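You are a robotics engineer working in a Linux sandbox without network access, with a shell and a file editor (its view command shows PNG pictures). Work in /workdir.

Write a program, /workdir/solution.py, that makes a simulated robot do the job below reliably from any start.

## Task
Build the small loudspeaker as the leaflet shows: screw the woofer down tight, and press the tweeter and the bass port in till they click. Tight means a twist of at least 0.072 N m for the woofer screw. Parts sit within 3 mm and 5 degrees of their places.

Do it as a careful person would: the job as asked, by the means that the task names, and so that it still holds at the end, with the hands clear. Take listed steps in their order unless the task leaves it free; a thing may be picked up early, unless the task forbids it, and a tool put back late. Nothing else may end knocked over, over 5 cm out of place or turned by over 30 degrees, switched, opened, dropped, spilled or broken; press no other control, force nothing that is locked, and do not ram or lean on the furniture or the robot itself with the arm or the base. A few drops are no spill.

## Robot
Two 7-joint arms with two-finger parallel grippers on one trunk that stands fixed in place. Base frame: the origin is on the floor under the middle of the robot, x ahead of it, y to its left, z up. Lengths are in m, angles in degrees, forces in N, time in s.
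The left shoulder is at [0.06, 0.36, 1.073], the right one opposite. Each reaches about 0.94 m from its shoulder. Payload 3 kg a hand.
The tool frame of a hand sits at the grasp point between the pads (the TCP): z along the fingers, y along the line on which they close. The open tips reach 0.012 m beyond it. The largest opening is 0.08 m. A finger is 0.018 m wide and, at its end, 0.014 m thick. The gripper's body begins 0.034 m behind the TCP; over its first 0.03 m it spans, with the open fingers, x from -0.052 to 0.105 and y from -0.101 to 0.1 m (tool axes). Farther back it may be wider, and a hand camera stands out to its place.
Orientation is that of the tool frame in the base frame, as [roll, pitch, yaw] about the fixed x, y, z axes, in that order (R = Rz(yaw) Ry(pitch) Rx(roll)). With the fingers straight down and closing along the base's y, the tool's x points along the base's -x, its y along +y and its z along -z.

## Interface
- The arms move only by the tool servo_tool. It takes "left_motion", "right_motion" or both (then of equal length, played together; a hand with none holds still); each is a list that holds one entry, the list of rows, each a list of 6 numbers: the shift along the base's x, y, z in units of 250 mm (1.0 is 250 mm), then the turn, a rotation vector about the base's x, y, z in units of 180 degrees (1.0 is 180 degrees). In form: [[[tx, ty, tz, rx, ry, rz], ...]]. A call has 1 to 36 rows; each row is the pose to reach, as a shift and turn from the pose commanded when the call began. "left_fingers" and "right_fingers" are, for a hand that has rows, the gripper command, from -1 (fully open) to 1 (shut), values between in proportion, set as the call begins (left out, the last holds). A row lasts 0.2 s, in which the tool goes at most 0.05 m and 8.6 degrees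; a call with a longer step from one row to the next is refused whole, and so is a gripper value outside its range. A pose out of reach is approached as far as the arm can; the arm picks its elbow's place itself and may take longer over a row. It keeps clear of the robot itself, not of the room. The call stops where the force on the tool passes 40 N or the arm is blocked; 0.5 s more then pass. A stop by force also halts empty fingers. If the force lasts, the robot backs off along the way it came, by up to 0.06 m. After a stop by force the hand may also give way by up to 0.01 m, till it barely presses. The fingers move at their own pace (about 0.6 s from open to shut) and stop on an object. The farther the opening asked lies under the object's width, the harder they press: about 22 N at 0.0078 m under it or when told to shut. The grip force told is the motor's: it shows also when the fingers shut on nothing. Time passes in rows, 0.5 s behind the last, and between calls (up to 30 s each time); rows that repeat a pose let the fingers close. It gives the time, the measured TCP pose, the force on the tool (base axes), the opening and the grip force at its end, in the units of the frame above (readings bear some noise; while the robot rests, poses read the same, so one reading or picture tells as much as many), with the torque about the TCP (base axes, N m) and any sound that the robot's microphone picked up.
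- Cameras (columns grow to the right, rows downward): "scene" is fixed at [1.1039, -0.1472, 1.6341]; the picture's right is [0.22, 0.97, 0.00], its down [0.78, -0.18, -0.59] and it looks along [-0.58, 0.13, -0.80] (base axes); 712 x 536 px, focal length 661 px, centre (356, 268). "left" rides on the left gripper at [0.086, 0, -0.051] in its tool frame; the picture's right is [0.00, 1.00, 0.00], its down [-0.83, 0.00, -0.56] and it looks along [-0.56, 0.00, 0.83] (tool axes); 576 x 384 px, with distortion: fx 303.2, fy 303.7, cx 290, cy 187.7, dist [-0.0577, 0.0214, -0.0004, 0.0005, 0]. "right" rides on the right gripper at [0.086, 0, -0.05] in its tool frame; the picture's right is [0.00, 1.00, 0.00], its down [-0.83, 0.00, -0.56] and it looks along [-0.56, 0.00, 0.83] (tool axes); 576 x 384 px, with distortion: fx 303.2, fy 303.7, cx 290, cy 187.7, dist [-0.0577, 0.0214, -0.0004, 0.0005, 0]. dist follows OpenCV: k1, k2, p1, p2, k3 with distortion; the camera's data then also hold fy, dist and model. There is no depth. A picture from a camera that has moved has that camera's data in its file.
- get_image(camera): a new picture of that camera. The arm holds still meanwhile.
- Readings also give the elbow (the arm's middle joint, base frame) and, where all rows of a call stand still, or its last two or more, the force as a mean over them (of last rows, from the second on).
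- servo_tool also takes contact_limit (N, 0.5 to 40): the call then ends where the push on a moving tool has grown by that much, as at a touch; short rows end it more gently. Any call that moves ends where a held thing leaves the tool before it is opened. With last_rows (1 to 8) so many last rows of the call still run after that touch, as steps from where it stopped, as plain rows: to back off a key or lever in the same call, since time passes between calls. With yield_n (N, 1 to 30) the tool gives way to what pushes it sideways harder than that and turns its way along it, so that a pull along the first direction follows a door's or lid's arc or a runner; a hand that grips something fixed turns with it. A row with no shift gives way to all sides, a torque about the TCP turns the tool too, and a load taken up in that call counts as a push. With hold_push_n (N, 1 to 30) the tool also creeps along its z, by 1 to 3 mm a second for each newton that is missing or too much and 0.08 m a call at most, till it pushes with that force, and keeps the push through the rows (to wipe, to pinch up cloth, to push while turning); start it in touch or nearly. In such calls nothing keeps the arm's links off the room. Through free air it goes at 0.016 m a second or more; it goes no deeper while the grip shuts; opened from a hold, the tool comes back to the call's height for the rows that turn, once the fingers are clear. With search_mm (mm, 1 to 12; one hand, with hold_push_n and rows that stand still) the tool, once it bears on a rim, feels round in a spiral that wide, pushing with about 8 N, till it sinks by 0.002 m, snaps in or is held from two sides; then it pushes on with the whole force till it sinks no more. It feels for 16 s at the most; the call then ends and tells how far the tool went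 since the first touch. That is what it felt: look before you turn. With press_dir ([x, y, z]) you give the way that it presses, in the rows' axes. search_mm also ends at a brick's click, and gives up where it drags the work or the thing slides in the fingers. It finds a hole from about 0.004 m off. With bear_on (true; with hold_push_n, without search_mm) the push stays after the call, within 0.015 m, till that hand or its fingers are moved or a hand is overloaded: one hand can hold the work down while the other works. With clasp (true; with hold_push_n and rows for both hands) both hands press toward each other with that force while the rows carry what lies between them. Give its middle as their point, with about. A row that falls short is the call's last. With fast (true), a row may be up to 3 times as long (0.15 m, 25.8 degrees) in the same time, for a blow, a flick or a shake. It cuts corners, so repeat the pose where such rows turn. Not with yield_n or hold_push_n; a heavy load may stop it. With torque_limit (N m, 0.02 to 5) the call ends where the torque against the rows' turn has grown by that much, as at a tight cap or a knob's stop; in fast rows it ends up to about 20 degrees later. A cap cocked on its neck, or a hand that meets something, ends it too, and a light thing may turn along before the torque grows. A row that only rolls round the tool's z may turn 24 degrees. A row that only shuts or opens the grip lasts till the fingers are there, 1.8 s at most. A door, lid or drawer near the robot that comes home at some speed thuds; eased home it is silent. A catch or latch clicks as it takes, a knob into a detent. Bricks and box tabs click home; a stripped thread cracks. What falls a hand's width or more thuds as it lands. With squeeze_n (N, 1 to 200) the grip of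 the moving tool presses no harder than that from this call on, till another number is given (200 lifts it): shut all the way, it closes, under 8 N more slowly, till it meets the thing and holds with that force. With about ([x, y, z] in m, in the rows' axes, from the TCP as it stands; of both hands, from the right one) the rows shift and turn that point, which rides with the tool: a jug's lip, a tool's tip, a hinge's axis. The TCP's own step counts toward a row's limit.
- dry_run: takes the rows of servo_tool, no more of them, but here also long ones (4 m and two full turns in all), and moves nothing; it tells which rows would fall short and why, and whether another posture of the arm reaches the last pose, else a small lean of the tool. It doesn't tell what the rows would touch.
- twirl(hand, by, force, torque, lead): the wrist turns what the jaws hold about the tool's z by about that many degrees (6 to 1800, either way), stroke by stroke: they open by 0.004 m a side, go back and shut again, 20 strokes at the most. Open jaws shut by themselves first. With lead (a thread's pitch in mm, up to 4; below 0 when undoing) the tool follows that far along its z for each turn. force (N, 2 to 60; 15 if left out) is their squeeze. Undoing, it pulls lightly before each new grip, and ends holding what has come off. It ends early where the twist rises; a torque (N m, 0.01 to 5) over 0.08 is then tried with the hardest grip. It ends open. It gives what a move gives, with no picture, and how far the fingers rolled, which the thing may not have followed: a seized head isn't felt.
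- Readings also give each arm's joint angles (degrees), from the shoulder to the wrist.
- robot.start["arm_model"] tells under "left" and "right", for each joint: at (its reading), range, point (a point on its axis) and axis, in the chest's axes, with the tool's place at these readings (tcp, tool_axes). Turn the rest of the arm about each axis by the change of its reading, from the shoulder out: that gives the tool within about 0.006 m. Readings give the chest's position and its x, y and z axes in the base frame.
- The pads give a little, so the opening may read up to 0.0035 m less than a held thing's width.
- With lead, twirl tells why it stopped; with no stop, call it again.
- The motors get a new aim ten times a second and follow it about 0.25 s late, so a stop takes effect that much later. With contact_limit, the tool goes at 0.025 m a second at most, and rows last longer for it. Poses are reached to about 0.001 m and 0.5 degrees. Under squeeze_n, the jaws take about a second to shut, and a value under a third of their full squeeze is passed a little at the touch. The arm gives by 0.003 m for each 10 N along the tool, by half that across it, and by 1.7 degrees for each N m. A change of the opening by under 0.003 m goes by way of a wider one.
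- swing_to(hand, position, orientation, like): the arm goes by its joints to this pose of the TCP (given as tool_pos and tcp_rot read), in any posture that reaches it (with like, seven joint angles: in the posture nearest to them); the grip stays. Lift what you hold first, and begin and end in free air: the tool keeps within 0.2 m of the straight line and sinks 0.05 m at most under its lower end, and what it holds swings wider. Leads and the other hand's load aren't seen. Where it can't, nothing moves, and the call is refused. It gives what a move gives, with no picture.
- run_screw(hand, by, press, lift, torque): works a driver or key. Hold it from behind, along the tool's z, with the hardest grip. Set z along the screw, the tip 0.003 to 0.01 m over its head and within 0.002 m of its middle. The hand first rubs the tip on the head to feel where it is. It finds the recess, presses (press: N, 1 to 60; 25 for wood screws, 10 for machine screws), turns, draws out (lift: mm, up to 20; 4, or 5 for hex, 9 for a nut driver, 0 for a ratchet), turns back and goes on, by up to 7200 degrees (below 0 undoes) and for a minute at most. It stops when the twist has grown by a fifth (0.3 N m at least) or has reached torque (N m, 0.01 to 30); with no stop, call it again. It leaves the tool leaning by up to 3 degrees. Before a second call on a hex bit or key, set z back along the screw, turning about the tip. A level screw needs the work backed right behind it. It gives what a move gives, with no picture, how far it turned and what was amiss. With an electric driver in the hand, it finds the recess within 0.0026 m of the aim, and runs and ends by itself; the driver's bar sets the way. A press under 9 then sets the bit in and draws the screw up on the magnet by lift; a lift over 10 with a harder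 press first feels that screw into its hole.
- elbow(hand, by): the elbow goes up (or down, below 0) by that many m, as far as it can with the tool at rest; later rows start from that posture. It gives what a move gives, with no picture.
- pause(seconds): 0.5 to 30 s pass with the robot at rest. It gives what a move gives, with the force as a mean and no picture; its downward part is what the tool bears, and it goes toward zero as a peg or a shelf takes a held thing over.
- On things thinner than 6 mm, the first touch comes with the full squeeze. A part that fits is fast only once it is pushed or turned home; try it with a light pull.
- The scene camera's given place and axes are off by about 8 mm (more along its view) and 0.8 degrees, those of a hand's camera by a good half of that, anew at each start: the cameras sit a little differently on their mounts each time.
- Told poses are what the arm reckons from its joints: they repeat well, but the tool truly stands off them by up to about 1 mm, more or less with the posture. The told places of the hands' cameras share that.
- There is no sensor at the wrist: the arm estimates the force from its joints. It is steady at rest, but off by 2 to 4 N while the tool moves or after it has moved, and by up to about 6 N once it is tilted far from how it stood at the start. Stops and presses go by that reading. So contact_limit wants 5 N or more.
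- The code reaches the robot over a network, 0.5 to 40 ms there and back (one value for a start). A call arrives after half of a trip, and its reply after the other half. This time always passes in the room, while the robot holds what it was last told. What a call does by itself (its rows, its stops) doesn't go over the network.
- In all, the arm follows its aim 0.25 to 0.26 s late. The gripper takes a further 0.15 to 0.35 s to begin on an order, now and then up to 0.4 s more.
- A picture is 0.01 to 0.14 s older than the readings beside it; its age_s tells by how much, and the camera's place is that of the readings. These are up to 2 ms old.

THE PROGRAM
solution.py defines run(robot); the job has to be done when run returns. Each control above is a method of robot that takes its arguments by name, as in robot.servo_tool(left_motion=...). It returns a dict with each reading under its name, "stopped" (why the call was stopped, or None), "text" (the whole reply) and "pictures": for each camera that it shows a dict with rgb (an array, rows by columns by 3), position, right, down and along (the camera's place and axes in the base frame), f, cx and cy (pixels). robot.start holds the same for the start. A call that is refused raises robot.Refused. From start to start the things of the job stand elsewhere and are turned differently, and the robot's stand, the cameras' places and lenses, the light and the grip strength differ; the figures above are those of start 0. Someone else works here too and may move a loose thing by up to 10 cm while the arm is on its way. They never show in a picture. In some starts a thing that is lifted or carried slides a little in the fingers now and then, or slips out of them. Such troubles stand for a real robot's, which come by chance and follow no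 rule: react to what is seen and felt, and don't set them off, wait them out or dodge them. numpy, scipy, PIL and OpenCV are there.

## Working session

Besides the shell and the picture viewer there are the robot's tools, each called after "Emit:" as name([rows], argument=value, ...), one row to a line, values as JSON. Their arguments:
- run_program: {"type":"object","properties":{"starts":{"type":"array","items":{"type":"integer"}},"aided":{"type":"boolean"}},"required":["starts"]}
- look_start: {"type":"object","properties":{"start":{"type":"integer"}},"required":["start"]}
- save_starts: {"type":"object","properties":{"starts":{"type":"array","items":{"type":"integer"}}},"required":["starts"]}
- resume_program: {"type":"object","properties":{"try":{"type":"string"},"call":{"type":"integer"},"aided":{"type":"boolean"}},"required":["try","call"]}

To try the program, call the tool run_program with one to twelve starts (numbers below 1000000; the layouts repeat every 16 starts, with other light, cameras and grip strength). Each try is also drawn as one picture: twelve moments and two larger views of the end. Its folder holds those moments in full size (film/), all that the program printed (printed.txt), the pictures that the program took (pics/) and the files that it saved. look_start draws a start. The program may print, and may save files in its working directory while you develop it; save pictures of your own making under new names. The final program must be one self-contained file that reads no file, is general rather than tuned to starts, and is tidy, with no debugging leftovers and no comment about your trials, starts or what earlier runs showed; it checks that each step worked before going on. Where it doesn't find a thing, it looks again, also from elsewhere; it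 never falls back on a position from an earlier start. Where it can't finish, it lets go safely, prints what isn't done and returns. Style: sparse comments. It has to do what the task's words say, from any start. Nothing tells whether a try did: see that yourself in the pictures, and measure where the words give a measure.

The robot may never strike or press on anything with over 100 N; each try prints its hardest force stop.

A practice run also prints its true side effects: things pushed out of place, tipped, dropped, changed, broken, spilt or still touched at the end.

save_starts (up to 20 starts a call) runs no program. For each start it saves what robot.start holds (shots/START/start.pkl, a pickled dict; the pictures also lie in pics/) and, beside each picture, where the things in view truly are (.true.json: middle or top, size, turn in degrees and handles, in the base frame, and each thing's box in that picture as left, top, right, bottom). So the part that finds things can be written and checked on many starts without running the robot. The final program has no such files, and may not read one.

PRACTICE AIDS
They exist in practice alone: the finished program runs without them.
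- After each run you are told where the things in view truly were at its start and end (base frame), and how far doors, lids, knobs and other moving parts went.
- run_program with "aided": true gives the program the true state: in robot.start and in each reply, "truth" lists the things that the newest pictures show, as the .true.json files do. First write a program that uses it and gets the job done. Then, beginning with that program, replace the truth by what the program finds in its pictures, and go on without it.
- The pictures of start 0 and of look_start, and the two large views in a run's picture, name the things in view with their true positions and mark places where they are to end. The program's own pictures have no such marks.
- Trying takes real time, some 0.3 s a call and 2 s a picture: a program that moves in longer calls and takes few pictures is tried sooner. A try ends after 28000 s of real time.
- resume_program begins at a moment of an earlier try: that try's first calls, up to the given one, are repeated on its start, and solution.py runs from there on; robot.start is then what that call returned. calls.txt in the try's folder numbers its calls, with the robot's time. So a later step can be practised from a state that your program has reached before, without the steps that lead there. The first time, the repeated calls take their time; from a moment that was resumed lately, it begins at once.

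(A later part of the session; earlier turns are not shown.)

View /workdir/pics/scenes0.png

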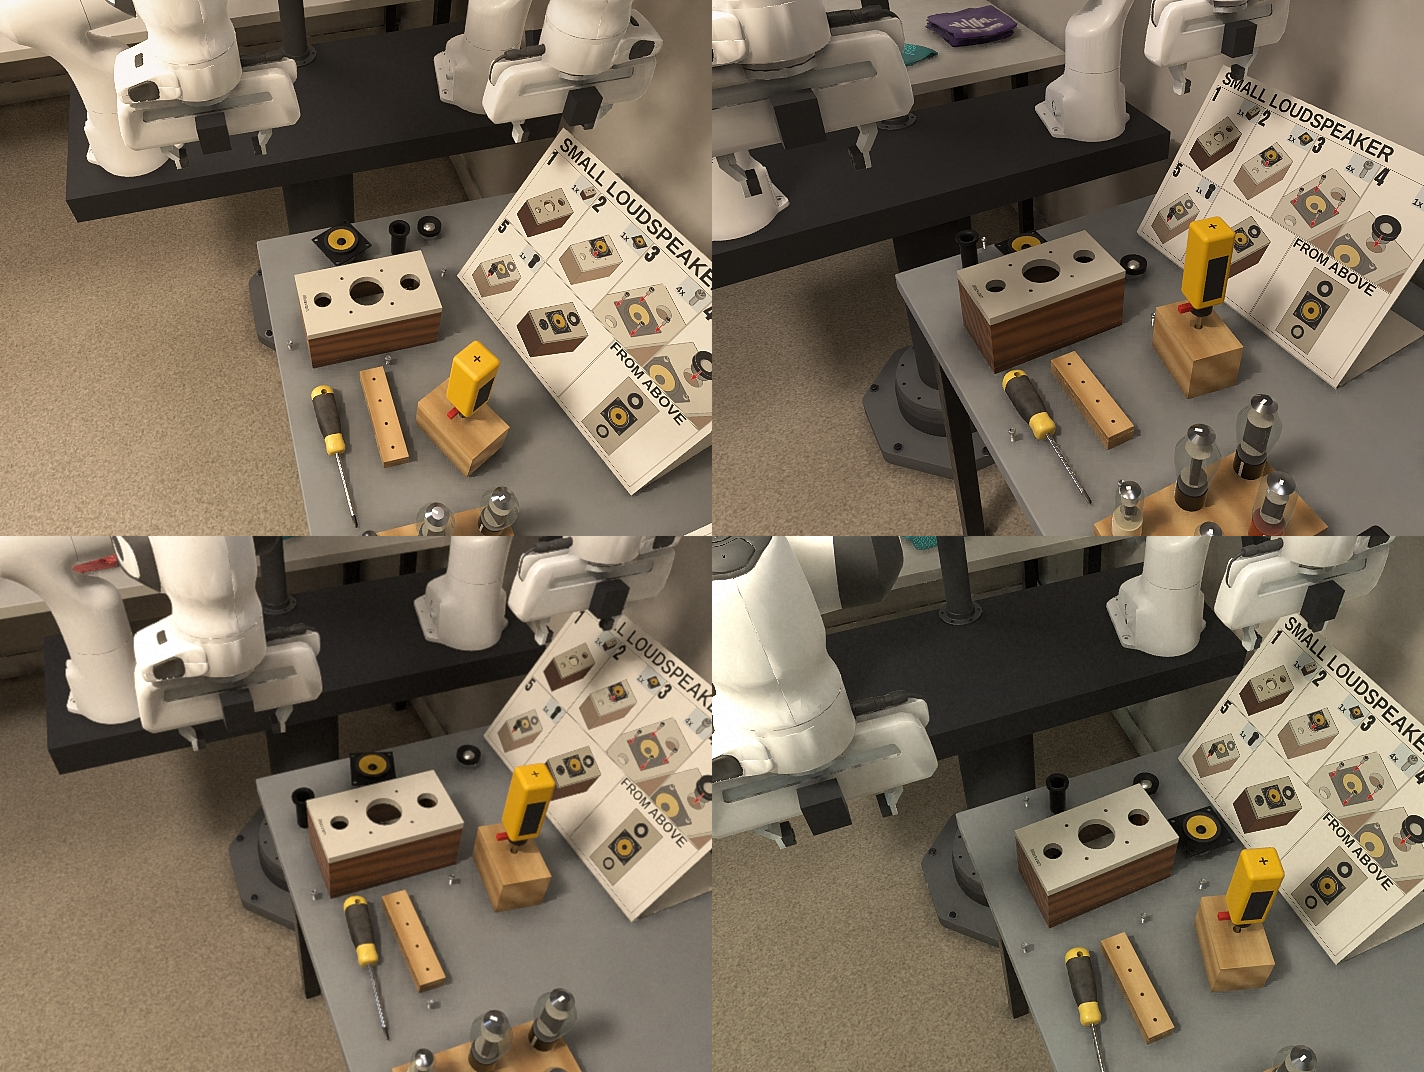

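View /workdir/pics/scenes1.png

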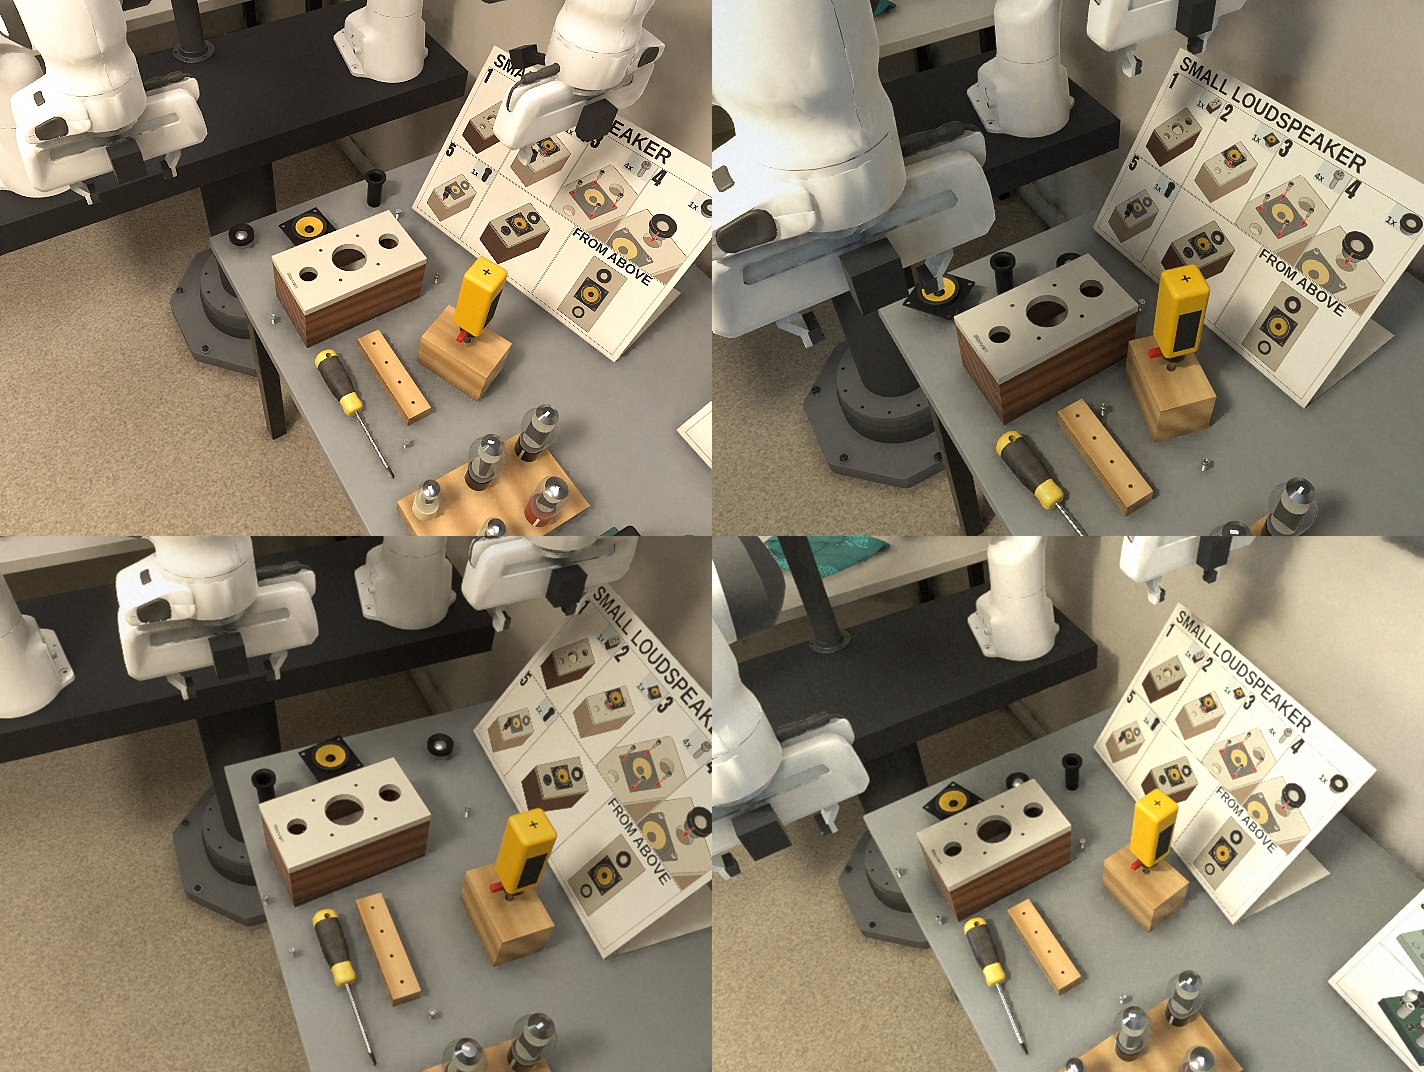

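View /workdir/pics/scenes2.png

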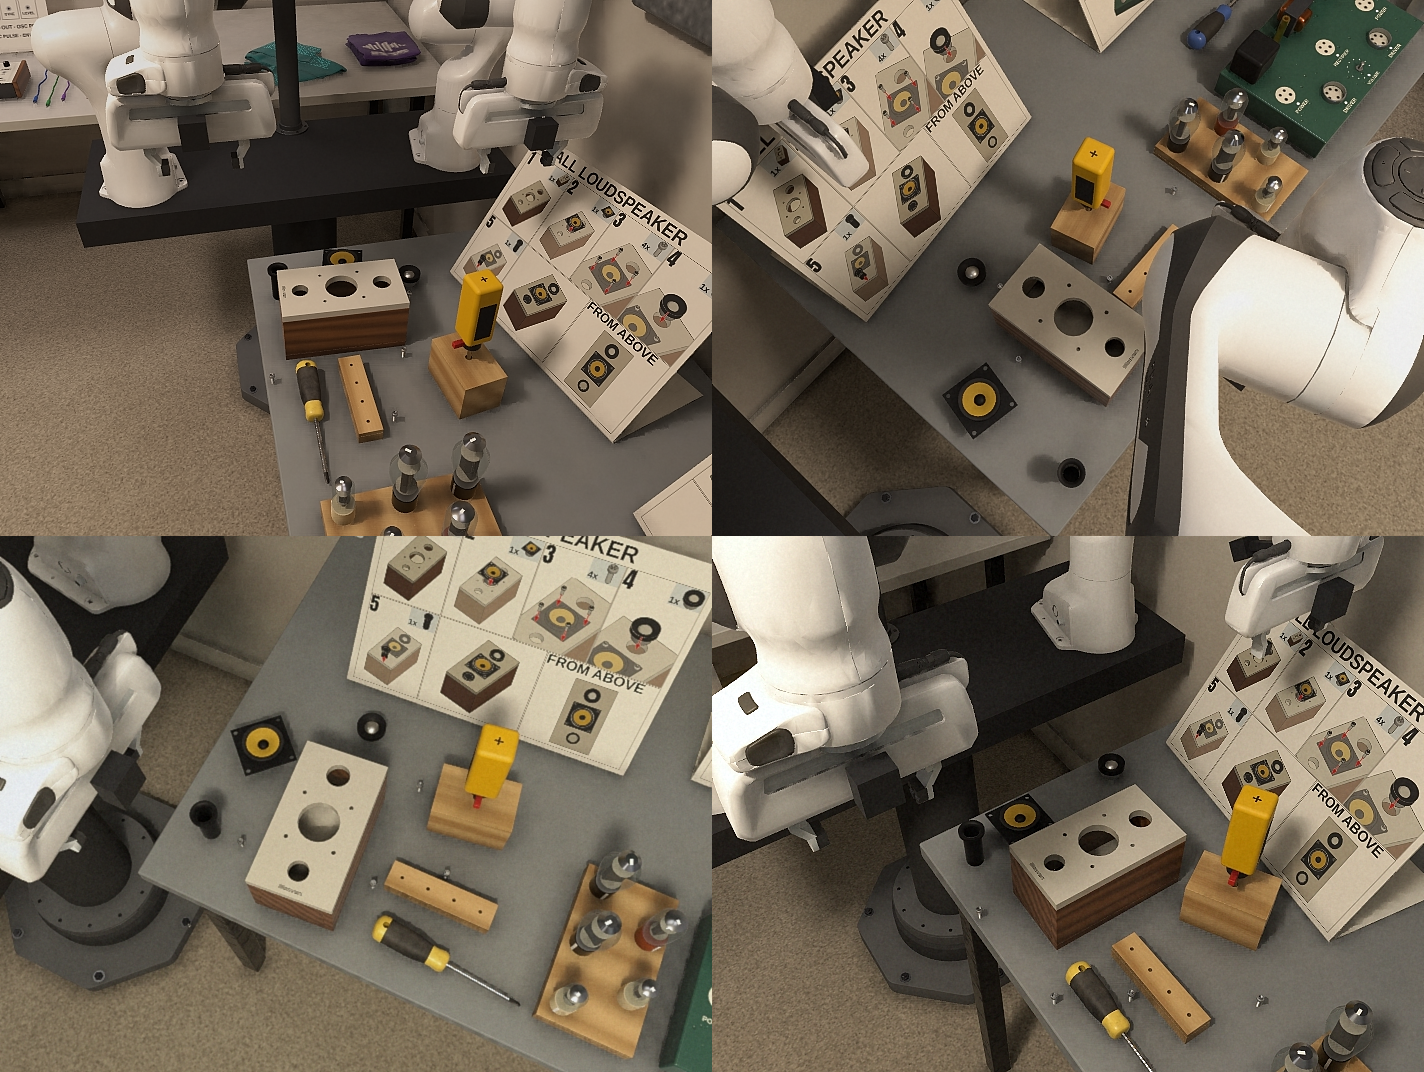

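View /workdir/pics/scenes3.png

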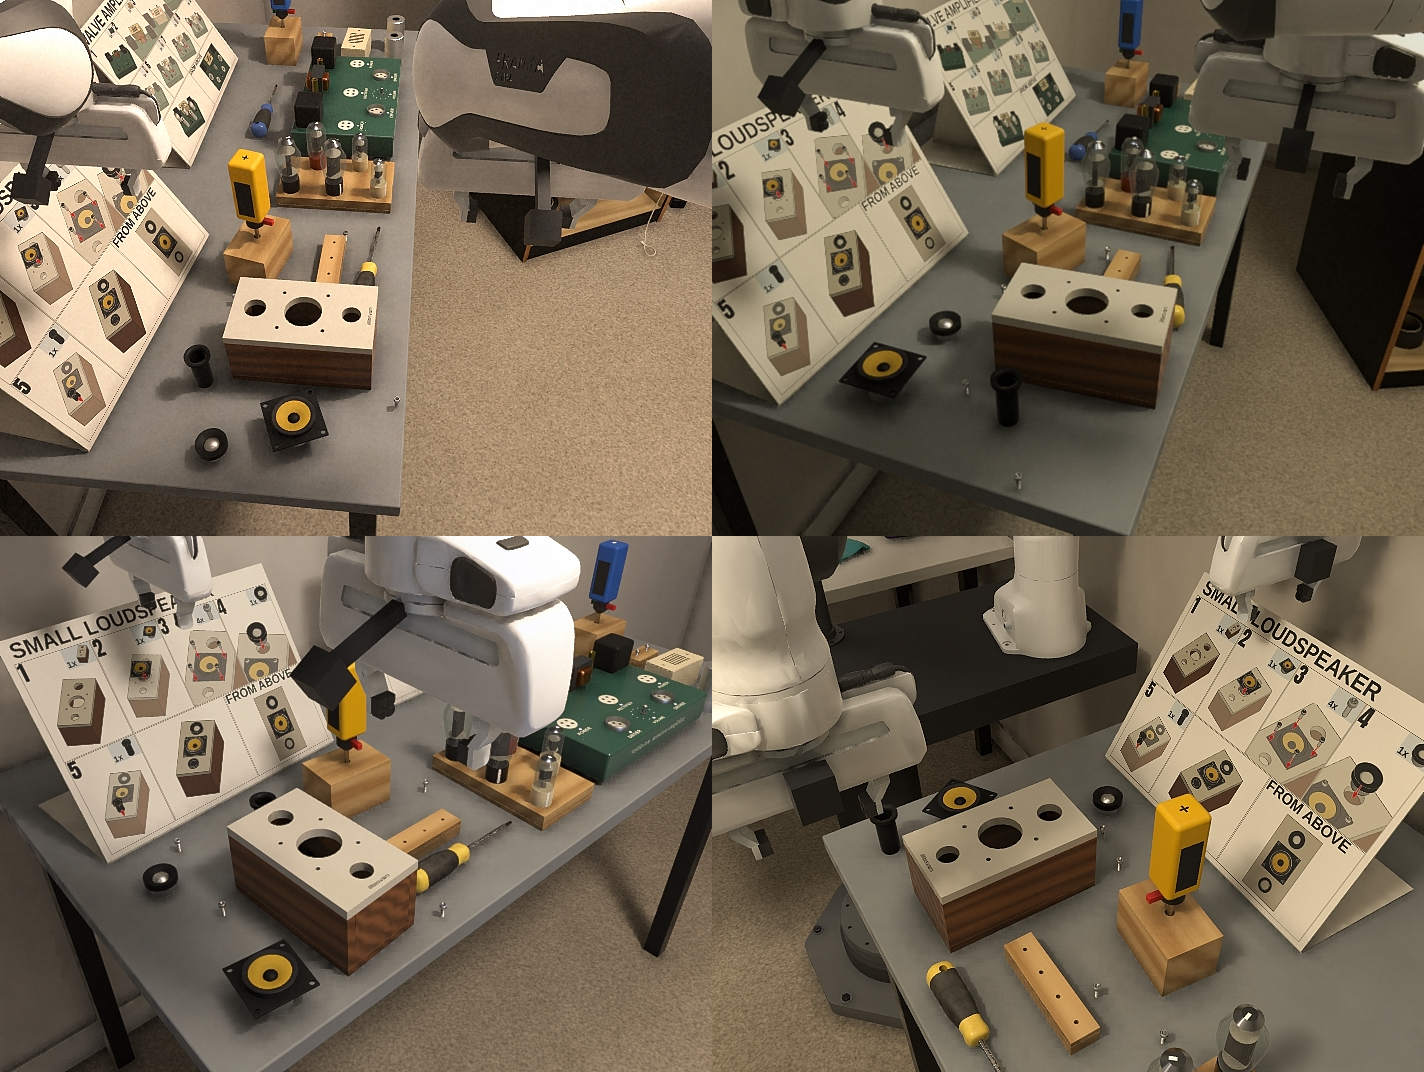

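```bash
mkdir -p /workdir/dev; cd /workdir; cat > dev/base.py <<'E'
import numpy as np, cv2, pickle
from scipy.spatial.transform import Rotation as Rot

def rpy(r): return Rot.from_euler('xyz', r, degrees=True).as_matrix()
DOWN=np.diag([-1.,1,-1])
def Rz(a): return Rot.from_euler('z',a,degrees=True).as_matrix()
def Ry(a): return Rot.from_euler('y',a,degrees=True).as_matrix()
def Rx(a): return Rot.from_euler('x',a,degrees=True).as_matrix()
def tool(yaw=0,pitch=0,roll=0): return Rz(yaw)@DOWN@Ry(pitch)@Rx(roll)

class Bot:
    def __init__(s,robot):
        s.r=robot; s.last=robot.start; s.n=0; s.shots=[]
    def upd(s,o):
        s.last={**s.last,**o}; return o
    def pose(s,h): return np.array(s.last[h+'_tool_pos']), rpy(s.last[h+'_tcp_rot'])
    def move(s,h,p,R=None,step=0.045,astep=8,hold=0,**kw):
        while True:
            p0,R0=s.pose(h)
            if R is None: R=R0
            d=np.array(p)-p0; w=Rot.from_matrix(R@R0.T).as_rotvec(degrees=True)
            n=max(1,int(np.ceil(max(np.linalg.norm(d)/step,np.linalg.norm(w)/astep))))
            m=min(n,36-hold)
            rows=[list(np.r_[d*k/n/0.25,w*k/n/180]) for k in range(1,m+1)]
            rows+= [rows[-1]]*hold
            o=s.upd(s.r.servo_tool(**{h+'_motion':[rows]},**kw))
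            if o['stopped']: print('STOPPED',o['stopped'])
            if m==n or o['stopped']: return o
    def grip(s,h,w,n=4,**kw):
        return s.upd(s.r.servo_tool(**{h+'_motion':[[[0]*6]*n],h+'_fingers':1-2*w/0.08},**kw))
    def pic(s,c,name=None):
        o=s.r.get_image(camera=c); p=o['pictures'][c]
        s.upd(o)
        if name:
            cv2.imwrite(name+'.png',p['rgb'][:,:,::-1])
            pickle.dump({'pic':p,'last':{k:v for k,v in s.last.items() if k not in('pictures',)}},open(name+'.pkl','wb'))
        return p
    def show(s,h,tag=''):
        l=s.last; print(tag,'t',l.get('t'),'pos',l[h+'_tool_pos'],'rot',l[h+'_tcp_rot'],'F',l[h+'_wrist_force'],'T',l[h+'_ft_torque'],'w',l[h+'_grip_width'],l[h+'_grasp_force'],'q',l[h+'_joint angles'])
def look_at(target,dist,yaw,pitch):
    R=tool(yaw,pitch)
    along=R@np.array([-0.56,0,0.83])
    return np.array(target)-dist*along-R@np.array([0.086,0,-0.05]),R
E
cat > dev/e1.py <<'E'
def run(robot):
    b=Bot(robot)
    o=b.move('left',[0.35,0.45,1.15]); print(o['text']); print(o.keys(), o['pictures'].keys())
    o=b.move('right',[0.5,-0.1,1.1]);
    b.move('right',*look_at([0.66,0.30,0.87],0.30,100,-20)); b.show('right'); b.pic('right','leaf')
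    b.move('right',*look_at([0.60,0.28,0.90],0.2,100,-20)); b.show('right'); b.pic('right','leaf2')
    b.move('right',[0.5,-0.1,1.1],tool())
    b.move('right',*look_at([0.555,-0.012,0.83],0.2,0,34)); b.show('right'); b.pic('right','cab')
    b.move('right',[0.42,-0.1,1.0],tool())
    b.move('right',*look_at([0.404,-0.02,0.77],0.16,0,0)); b.show('right'); b.pic('right','woofer')
    b.move('right',*look_at([0.40,0.11,0.77],0.18,0,0)); b.show('right'); b.pic('right','tw')
    b.move('right',[0.42,-0.3,1.0],tool())
    b.move('right',[0.566,-0.3,0.9],tool(90))
    b.move('right',*look_at([0.566,-0.139,0.74],0.16,90,-20)); b.show('right'); b.pic('right','screw')
    b.move('right',[0.42,-0.3,0.9],tool(90))
    b.move('right',*look_at([0.404,-0.02,0.75],0.2,90,-35)); b.show('right'); b.pic('right','woofer_side')
    b.move('right',[0.5,-0.1,1.1],tool())
    b.move('right',*look_at([0.764,0.071,0.85],0.25,26,-20)); b.show('right'); b.pic('right','driver')
    print(b.pic('scene','scene').keys())
E
cat dev/base.py dev/e1.py > solution.py
```

```text
(no output)
```

Emit:
run_program(starts=[0], aided=true)

```text
start 0: the program ran to its end; ended at 31 s after 25 calls; force stops 1, the hardest at 40 N; side effects: none; picture: runs/003_start0/film.png
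truly, at the start (base frame, m): loudspeaker cabinet middle [0.555, -0.012, 0.78], turned 0.0 degrees; woofer middle [0.404, -0.02, 0.753], turned 114.0 degrees; woofer screw middle [0.566, -0.139, 0.74], turned 154.0 degrees; woofer screw middle [0.489, 0.136, 0.74], turned -74.0 degrees; woofer screw middle [0.629, 0.003, 0.74], turned 1.0 degrees; woofer screw middle [0.482, -0.067, 0.74], turned -170.0 degrees; tweeter middle [0.394, 0.14, 0.742], turned 108.0 degrees; bass port middle [0.421, 0.076, 0.762], turned 168.0 degrees; loudspeaker leaflet middle [0.674, 0.306, 0.863], turned 15.0 degrees; electric cross screwdriver middle [0.764, 0.071, 0.889], turned 26.0 degrees; way bar (green end pushed in: it drives in; red: o middle [0.767, 0.066, 0.838], slid to 0.005 (shut -0.005, open 0.005); electric cross screwdriver shaft middle [0.764, 0.071, 0.785], turned to -0.0 degrees (shut 0.0, open 360.0); yellow screwdriver block middle [0.764, 0.071, 0.765], turned 26.0 degrees; cross screwdriver middle [0.756, -0.103, 0.745], turned 2.0 degrees; woofer screw block middle [0.715, -0.027, 0.742], turned 0.0 degrees
truly, at the end (base frame, m): loudspeaker cabinet middle [0.555, -0.012, 0.78], turned 0.0 degrees; woofer middle [0.404, -0.02, 0.753], turned 114.0 degrees; woofer screw middle [0.566, -0.139, 0.74], turned 154.0 degrees; woofer screw middle [0.489, 0.136, 0.74], turned -74.0 degrees; woofer screw middle [0.629, 0.003, 0.74], turned 1.0 degrees; woofer screw middle [0.482, -0.067, 0.74], turned -170.0 degrees; bass port middle [0.421, 0.076, 0.762], turned 168.0 degrees; electric cross screwdriver middle [0.764, 0.071, 0.889], turned 26.0 degrees; way bar (green end pushed in: it drives in; red: o middle [0.767, 0.066, 0.838], slid to 0.005 (shut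 -0.005, open 0.005); electric cross screwdriver shaft middle [0.764, 0.071, 0.785], turned to -0.0 degrees (shut 0.0, open 360.0); yellow screwdriver block middle [0.764, 0.071, 0.765], turned 26.0 degrees; woofer screw block middle [0.715, -0.027, 0.742], turned 0.0 degrees; cross screwdriver middle [0.756, -0.103, 0.745], turned 2.0 degrees; power valve middle [0.899, -0.012, 0.804], turned -130.0 degrees; power valve middle [0.899, 0.068, 0.804], turned -75.0 degrees; loudspeaker leaflet middle [0.674, 0.306, 0.863], turned 15.0 degrees
truly, parts that move: way bar (green end pushed in: it drives in; red: o slides from -5 (shut) to 5 (open) mm: 5 at the start, 5 to 5 on the way, 5 at the end; electric cross screwdriver shaft turns from 0 (shut) to 360 (open) degrees: -0 at the start, -0 to -0 on the way, -0 at the end

right_tcp_rot: [180.0, 0.0, 180.0]
right_wrist_force: [1.8, 1.8, -0.6]
right_ft_torque: [-0.27, 0.17, 0.11]
right_grip_width: 0.08
right_grasp_force: 0.1
right_joint angles: [15.0, -15.5, 7.9, 133.3, 2.4, 62.1, 21.6]
right_elbow: [0.052, -0.35, 1.3989]
left joints allow a turn about the tool's z of: [260.0, -190.0]
chest position: [0.0, -0.0, 1.0731]
chest axes: [[1.0, 0.0001, -0.0001], [-0.0001, 1.0, 0.0001], [0.0001, -0.0001, 1.0]]
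stops so far: 1, the hardest at 40 N
stopped in row 7 (left hand): the force on the tool passed its limit at 40 N (the readings are from after the stop); the commanded pose is now the measured one
dict_keys(['stopped', 'text', 't', 'left_tool_pos', 'left_tcp_rot', 'left_wrist_force', 'left_ft_torque', 'left_grip_width', 'left_grasp_force', 'left_joint angles', 'left_elbow', 'right_tool_pos', 'right_tcp_rot', 'right_wrist_force', 'right_ft_torque', 'right_grip_width', 'right_grasp_force', 'right_joint angles', 'right_elbow', "left joints allow a turn about the tool's z of", 'chest position', 'chest axes', 'stops so far', 'stopped in row 7 (left hand)', 'truth', 'pictures']) dict_keys([])
 t 6.0 pos [0.6843, 0.1566, 1.0299] rot [-179.9, 19.8, -79.8] F [1.1, 0.7, -1.0] T [-0.03, 0.15, 0.13] w 0.08 0.1 q [23.7, 53.5, 24.6, 49.7, -2.2, 70.0, -62.2]
 t 7.3 pos [0.6115, 0.2169, 1.0004] rot [179.8, 20.4, -80.3] F [2.1, 2.3, -0.4] T [-0.26, 0.0, 0.27] w 0.08 0.0 q [27.0, 47.9, 25.7, 65.2, -2.0, 58.4, -55.9]
 t 12.1 pos [0.5984, -0.0113, 0.9406] rot [179.9, -34.2, -179.9] F [1.4, -0.4, 1.0] T [0.1, -0.18, -0.01] w 0.08 0.1 q [19.9, 45.4, 11.9, 69.6, 8.3, 95.5, 29.2]
 t 15.1 pos [0.4005, -0.019, 0.8534] rot [-179.8, -0.3, -179.7] F [1.7, 1.4, 0.3] T [-0.23, 0.07, 0.24] w 0.08 0.1 q [26.1, 12.7, 17.9, 140.7, -8.3, 27.8, 50.6]
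 t 16.2 pos [0.3854, 0.1093, 0.8693] rot [-180.0, -0.2, -179.9] F [1.1, -1.0, 1.8] T [-0.04, 0.02, -0.04] w 0.08 0.0 q [36.1, 22.4, 19.1, 122.5, -11.7, 36.9, 63.1]
 t 23.1 pos [0.5655, -0.17, 0.8169] rot [-179.8, 19.9, -90.0] F [-0.4, -0.2, 1.2] T [0.03, -0.1, 0.0] w 0.08 0.1 q [12.6, 23.9, 6.8, 130.1, 40.6, 25.0, -108.3]
 t 26.3 pos [0.4036, -0.1072, 0.83] rot [179.8, 34.8, -89.8] F [0.3, 0.4, -0.9] T [0.0, -0.22, 0.3] w 0.08 0.1 q [35.2, 9.8, -1.8, 149.6, 90.3, 28.9, -141.7]
 t 31.2 pos [0.67, 0.0256, 0.9797] rot [-179.8, 19.7, -154.1] F [0.6, 0.8, 1.5] T [-0.24, 0.14, 0.13] w 0.08 0.0 q [21.7, 27.5, 12.0, 100.9, -13.9, 33.2, 15.9]
dict_keys(['position', 'right', 'down', 'along', 'f', 'cx', 'cy', 'age_s', 'rgb'])
```

```bash
cd /workdir/runs/003_start0; ls . film pics; head -22 printed.txt; cat calls.txt | cut -c1-200 | head -8
```

```text
.:
cab.pkl
cab.png
calls.txt
driver.pkl
driver.png
film
film.png
leaf.pkl
leaf.png
leaf2.pkl
leaf2.png
pics
printed.txt
scene.pkl
scene.png
screw.pkl
screw.png
solution.py
tw.pkl
tw.png
woofer.pkl
woofer.png
woofer_side.pkl
woofer_side.png

film:
00_0s.png
01_6s.png
02_6s.png
03_12s.png
04_19s.png
05_19s.png
06_25s.png
07_25s.png
08_31s.png
09_31s.png
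10_31s.png
11_31s.png

pics:
000_left.json
000_left.png
000_right.json
000_right.png
000_scene.json
000_scene.png
005_right.json
005_right.png
007_right.json
007_right.png
011_right.json
011_right.png
014_right.json
014_right.png
016_right.json
016_right.png
021_right.json
021_right.png
025_right.json
025_right.png
029_right.json
029_right.png
030_scene.json
030_scene.png
STOPPED stopped in row 7 (left hand): the force on the tool passed its limit at 40 N (the readings are from after the stop); the commanded pose is now the measured one
t: 1.9
left_tool_pos: [0.3911, 0.3992, 1.1303]
left_tcp_rot: [-179.6, 0.7, 179.4]
left_wrist_force: [0.3, -2.1, 1.1]
left_ft_torque: [0.14, 0.21, 0.1]
left_grip_width: 0.08
left_grasp_force: 0.0
left_joint angles: [0.3, -41.9, -6.0, 147.8, -3.7, 73.3, -3.8]
left_elbow: [-0.0902, 0.3688, 1.363]
right_tool_pos: [0.484, -0.1763, 1.0852]
right_tcp_rot: [180.0, 0.0, 180.0]
right_wrist_force: [1.8, 1.8, -0.6]
right_ft_torque: [-0.27, 0.17, 0.11]
right_grip_width: 0.08
right_grasp_force: 0.1
right_joint angles: [15.0, -15.5, 7.9, 133.3, 2.4, 62.1, 21.6]
right_elbow: [0.052, -0.35, 1.3989]
left joints allow a turn about the tool's z of: [260.0, -190.0]
chest position: [0.0, -0.0, 1.0731]
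chest axes: [[1.0, 0.0001, -0.0001], [-0.0001, 1.0, 0.0001], [0.0001, -0.0001, 1.0]]
stops so far: 1, the hardest at 40 N
1 1.9 s servo_tool
2 2.9 s servo_tool
3 6.0 s servo_tool
4 6.0 s get_image
5 7.3 s servo_tool
6 7.3 s get_image
7 10.4 s servo_tool
8 12.1 s servo_tool
```

View /workdir/runs/003_start0/film.png

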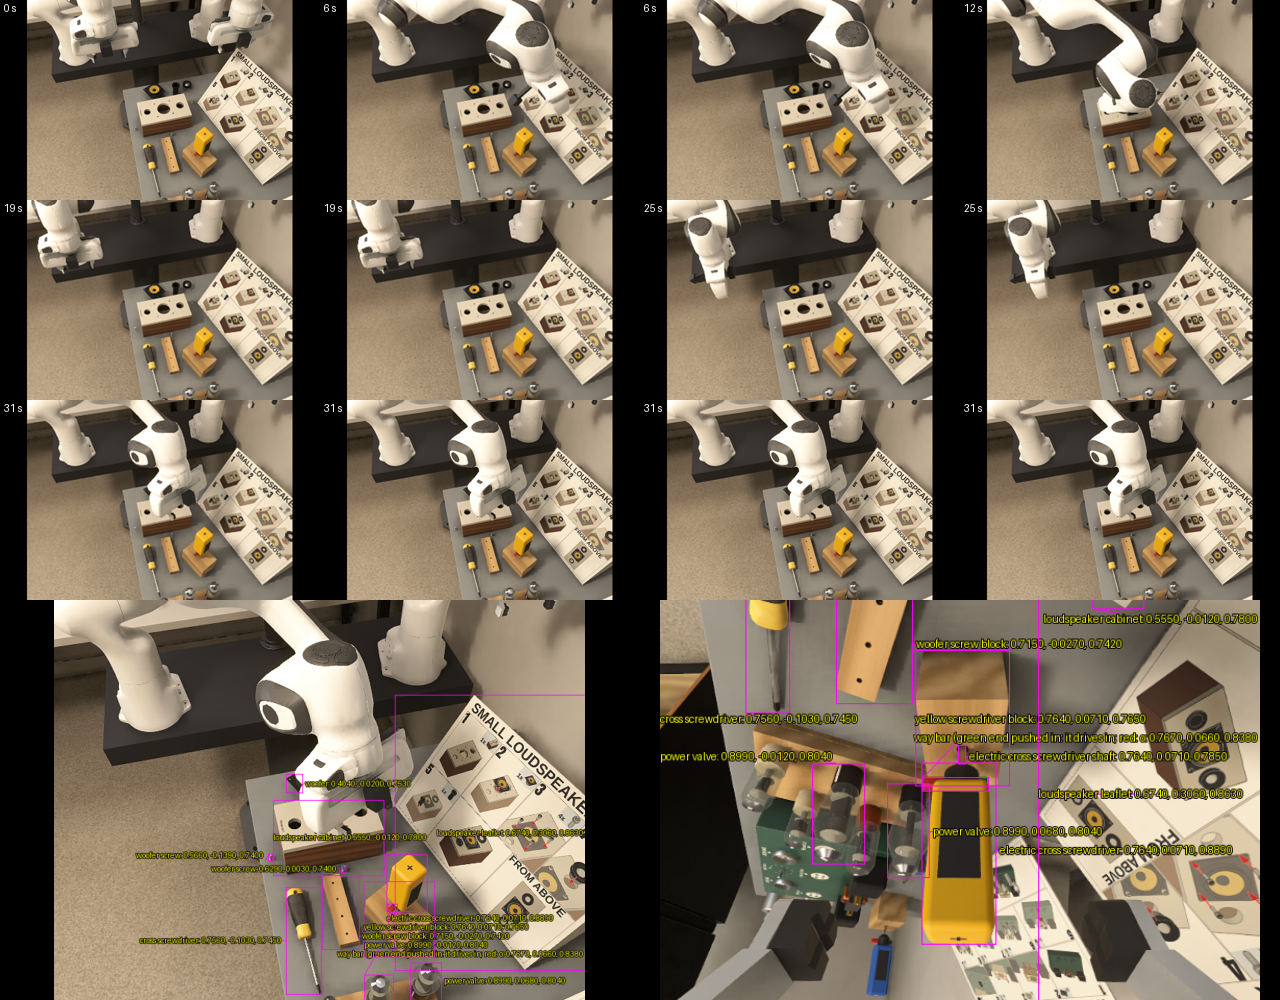

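```bash
cd /workdir/runs/003_start0; python3 - <<'E'
import cv2,numpy as np
def L(n): return cv2.resize(cv2.imread(n+'.png')[::-1,::-1],None,fx=1.4,fy=1.4,interpolation=cv2.INTER_CUBIC)
cv2.imwrite('/workdir/pics/a.png',np.vstack([np.hstack([L('leaf'),L('leaf2')]),np.hstack([L('cab'),L('woofer')])]))
cv2.imwrite('/workdir/pics/b.png',np.vstack([np.hstack([L('tw'),L('screw')]),np.hstack([L('woofer_side'),L('driver')])]))
E
```

```text
(no output)
```

View /workdir/pics/a.png

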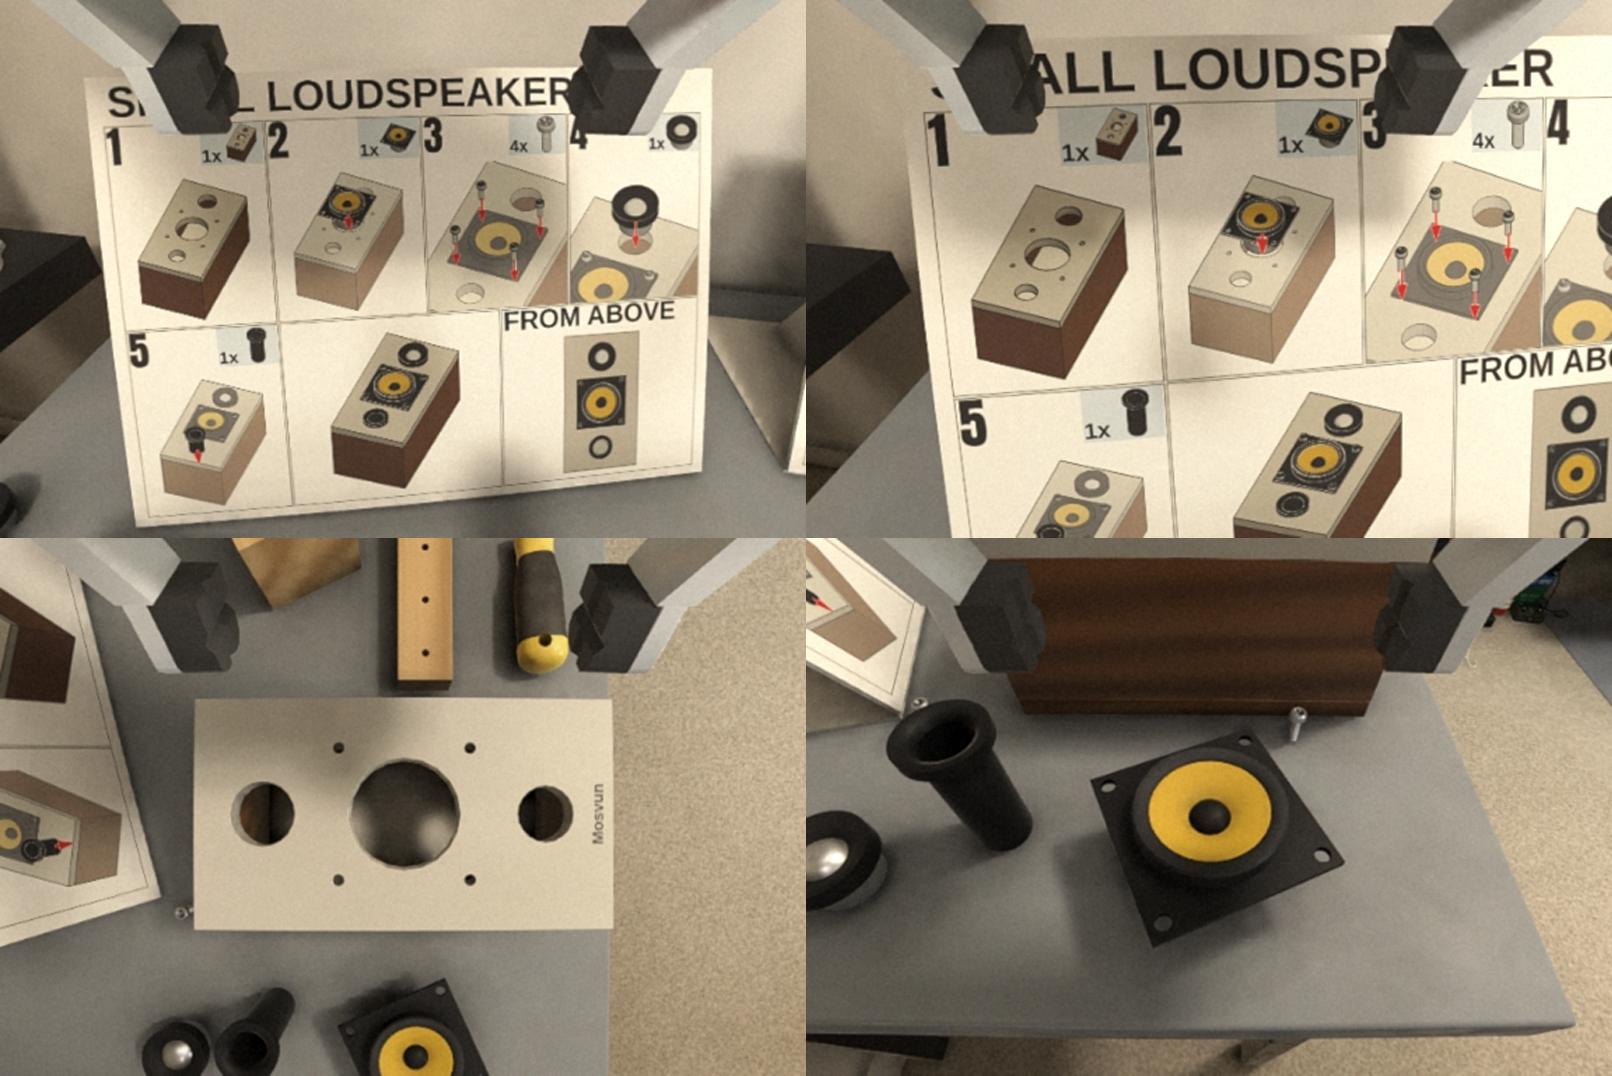

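View /workdir/pics/b.png

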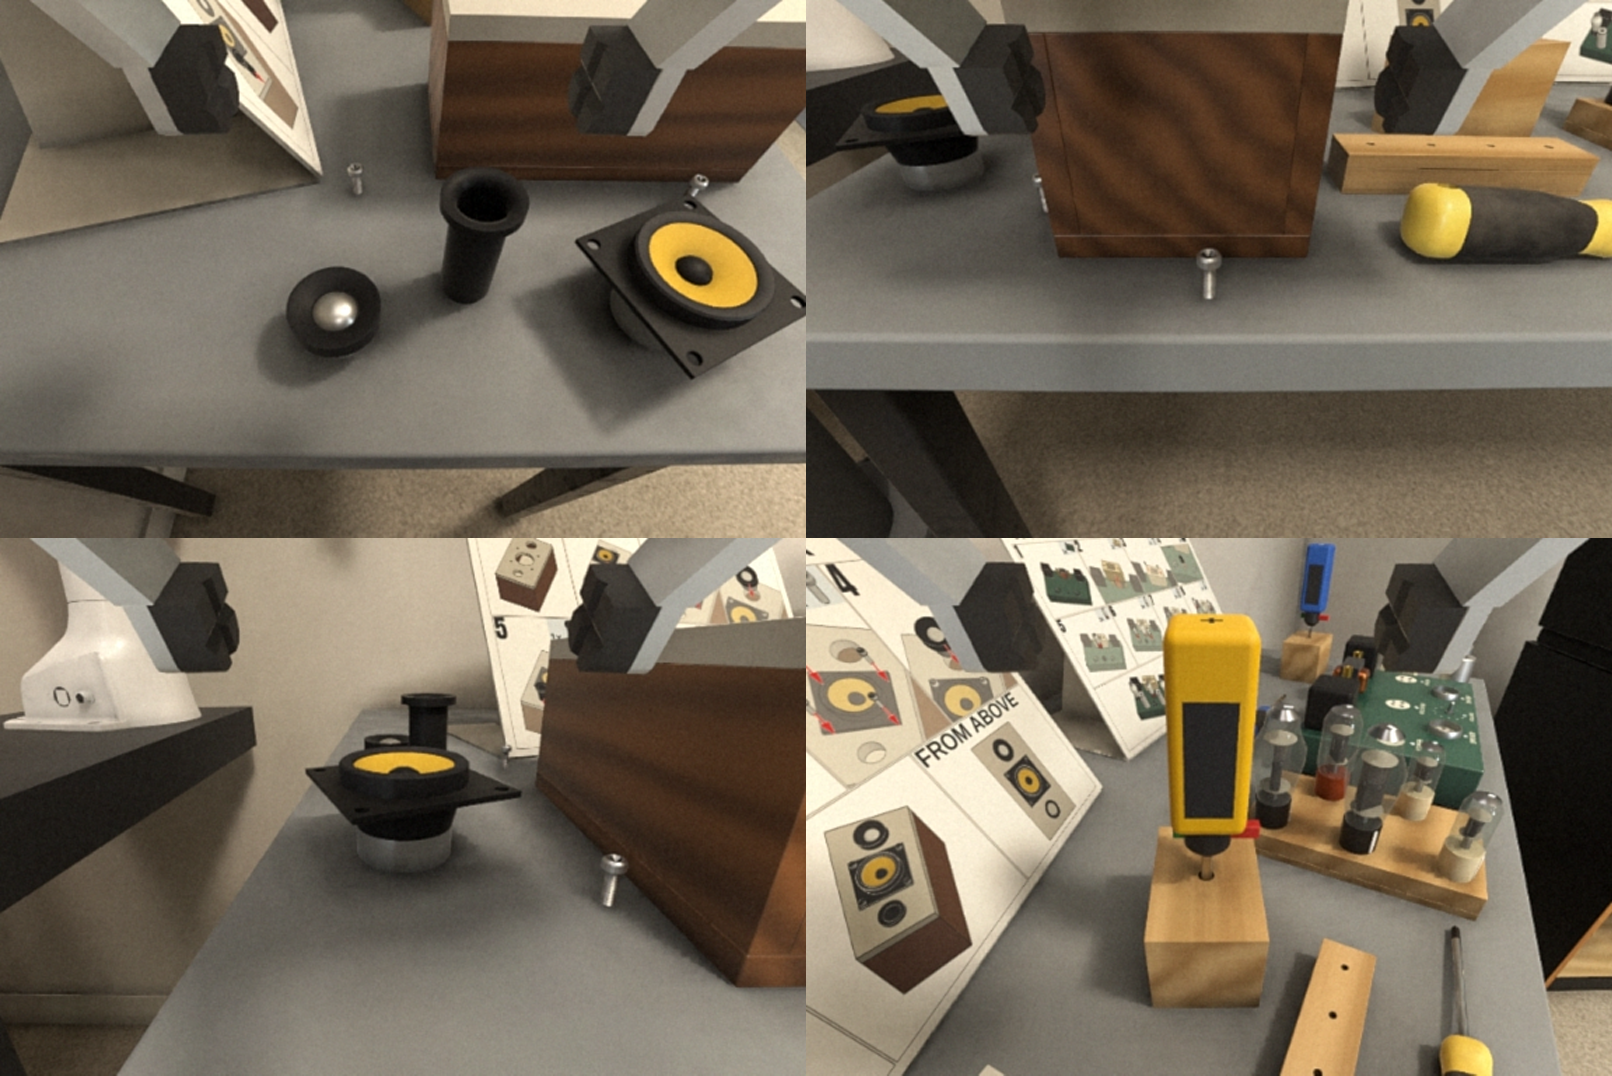

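```bash
cd /workdir; cat > dev/cam.py <<'E'
import numpy as np, cv2, pickle
class Cam:
    def __init__(s,p):
        s.rgb=p['rgb']; s.c=np.array(p['position'],float)
        A=np.array([p['right'],p['down'],p['along']],float); u,_,vt=np.linalg.svd(A); s.A=u@vt
        s.K=np.array([[p['f'],0,p['cx']],[0,p.get('fy',p['f']),p['cy']],[0,0,1.]])
        s.d=np.array(p.get('dist',np.zeros(5)),float)
    def px(s,P):
        P=np.asarray(P,float); q=(P-s.c)@s.A.T
        x=q[...,0]/q[...,2]; y=q[...,1]/q[...,2]; r=x*x+y*y; k1,k2,p1,p2,k3=s.d
        g=1+r*(k1+r*(k2+r*k3))
        xd=x*g+2*p1*x*y+p2*(r+2*x*x); yd=y*g+p1*(r+2*y*y)+2*p2*x*y
        return np.stack([xd*s.K[0,0]+s.K[0,2],yd*s.K[1,1]+s.K[1,2]],-1)
    def ray(s,uv):
        uv=np.asarray(uv,float); n=cv2.undistortPoints(uv.reshape(-1,1,2),s.K,s.d).reshape(-1,2)
        return (np.c_[n,np.ones(len(n))]@s.A).reshape(uv.shape[:-1]+(3,))
    def at(s,uv,z):
        r=s.ray(uv); return s.c+r*((z-s.c[2])/r[...,2])[...,None]
def load(n): return Cam(pickle.load(open(n,'rb'))['pic'])
E
cd runs/003_start0; python3 - <<'E'
import sys; sys.path.insert(0,'/workdir/dev')
from cam import *
c=load('cab.pkl')
g=cv2.cvtColor(c.rgb,cv2.COLOR_RGB2GRAY)
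m=(g>150).astype(np.uint8)
cs,h=cv2.findContours(m,cv2.RETR_CCOMP,cv2.CHAIN_APPROX_NONE)
for k,hh in zip(cs,h[0]):
    if hh[3]>=0 and len(k)>14 and 130<k[:,0,0].mean()<440 and 100<k[:,0,1].mean()<270:
        P=c.at(k[:,0].astype(float),0.83); print(P.mean(0).round(4), (P.max(0)-P.min(0)).round(4))
def fl(u,v,ox=0,oy=0): return np.array([575-(u-ox)/1.4,383-(v-oy)/1.4])
for p in [(195,699),(612,699),(613,929),(195,930)]: print(c.at(fl(*p,0,538),0.83))
print('woofer'); c=load('woofer.pkl')
for z in (0.766,0.768,0.77):
  P=np.array([c.at(fl(*p,806,538),z) for p in [(1108,786),(1245,741),(1322,856),(1163,923)]]); print(z,P.mean(0),np.linalg.norm(P-np.roll(P,1,0),axis=1))
def zoom(n,box,s,out):
    im=cv2.imread(n+'.png')[::-1,::-1]; x0,y0,x1,y1=box
    return cv2.resize(im[y0:y1,x0:x1],None,fx=s,fy=s,interpolation=cv2.INTER_CUBIC)
a=zoom('woofer_side',(200,100,460,280),4,0); b=zoom('tw',(180,100,440,280),4,0)
g=lambda im:(255*(im/255.)**0.55).astype(np.uint8)
cv2.imwrite('/workdir/pics/a.png',np.vstack([g(a),g(b)]))
c=load('woofer_side.pkl')
for z in (0.73,0.745,0.76,0.768,0.776): print(z,(np.array([575,383])-c.px([0.404,-0.02,z])-[200,100])*4)
E
```

```text
[ 0.5853 -0.0449  0.83  ] [0.006  0.0067 0.    ]
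[ 0.5665 -0.1067  0.83  ] [0.004  0.0041 0.    ]
[ 0.5616 -0.1071  0.83  ] [0.0047 0.0048 0.    ]
[ 0.5478 -0.1063  0.83  ] [0.0034 0.0041 0.    ]
[ 0.5541 -0.0811  0.83  ] [0.028  0.0277 0.    ]
[ 0.5408 -0.1061  0.83  ] [0.002  0.0055 0.    ]
[0.5542 0.0536 0.83  ] [0.0313 0.0316 0.    ]
[0.5227 0.0173 0.83  ] [0.0066 0.006  0.    ]
[ 0.5228 -0.0451  0.83  ] [0.0067 0.006  0.    ]
[0.60896994 0.08646663 0.83      ]
[ 0.60908653 -0.11410556  0.83      ]
[ 0.49853899 -0.11461677  0.83      ]
[0.49813848 0.08646731 0.83      ]
woofer
0.766 [ 0.40311231 -0.02175076  0.766     ] [0.06273297 0.06264079 0.06252877 0.06249483]
0.768 [ 0.40182176 -0.02172106  0.768     ] [0.06182445 0.06173361 0.06162322 0.06158976]
0.77 [ 0.40053122 -0.02169136  0.77      ] [0.06091594 0.06082643 0.06071766 0.06068469]
0.73 [348.88942209 492.51195897]
0.745 [348.79620631 411.49713929]
0.76 [348.68713373 326.01873886]
0.768 [348.62177643 278.52863096]
0.776 [348.55099834 229.67334093]
```

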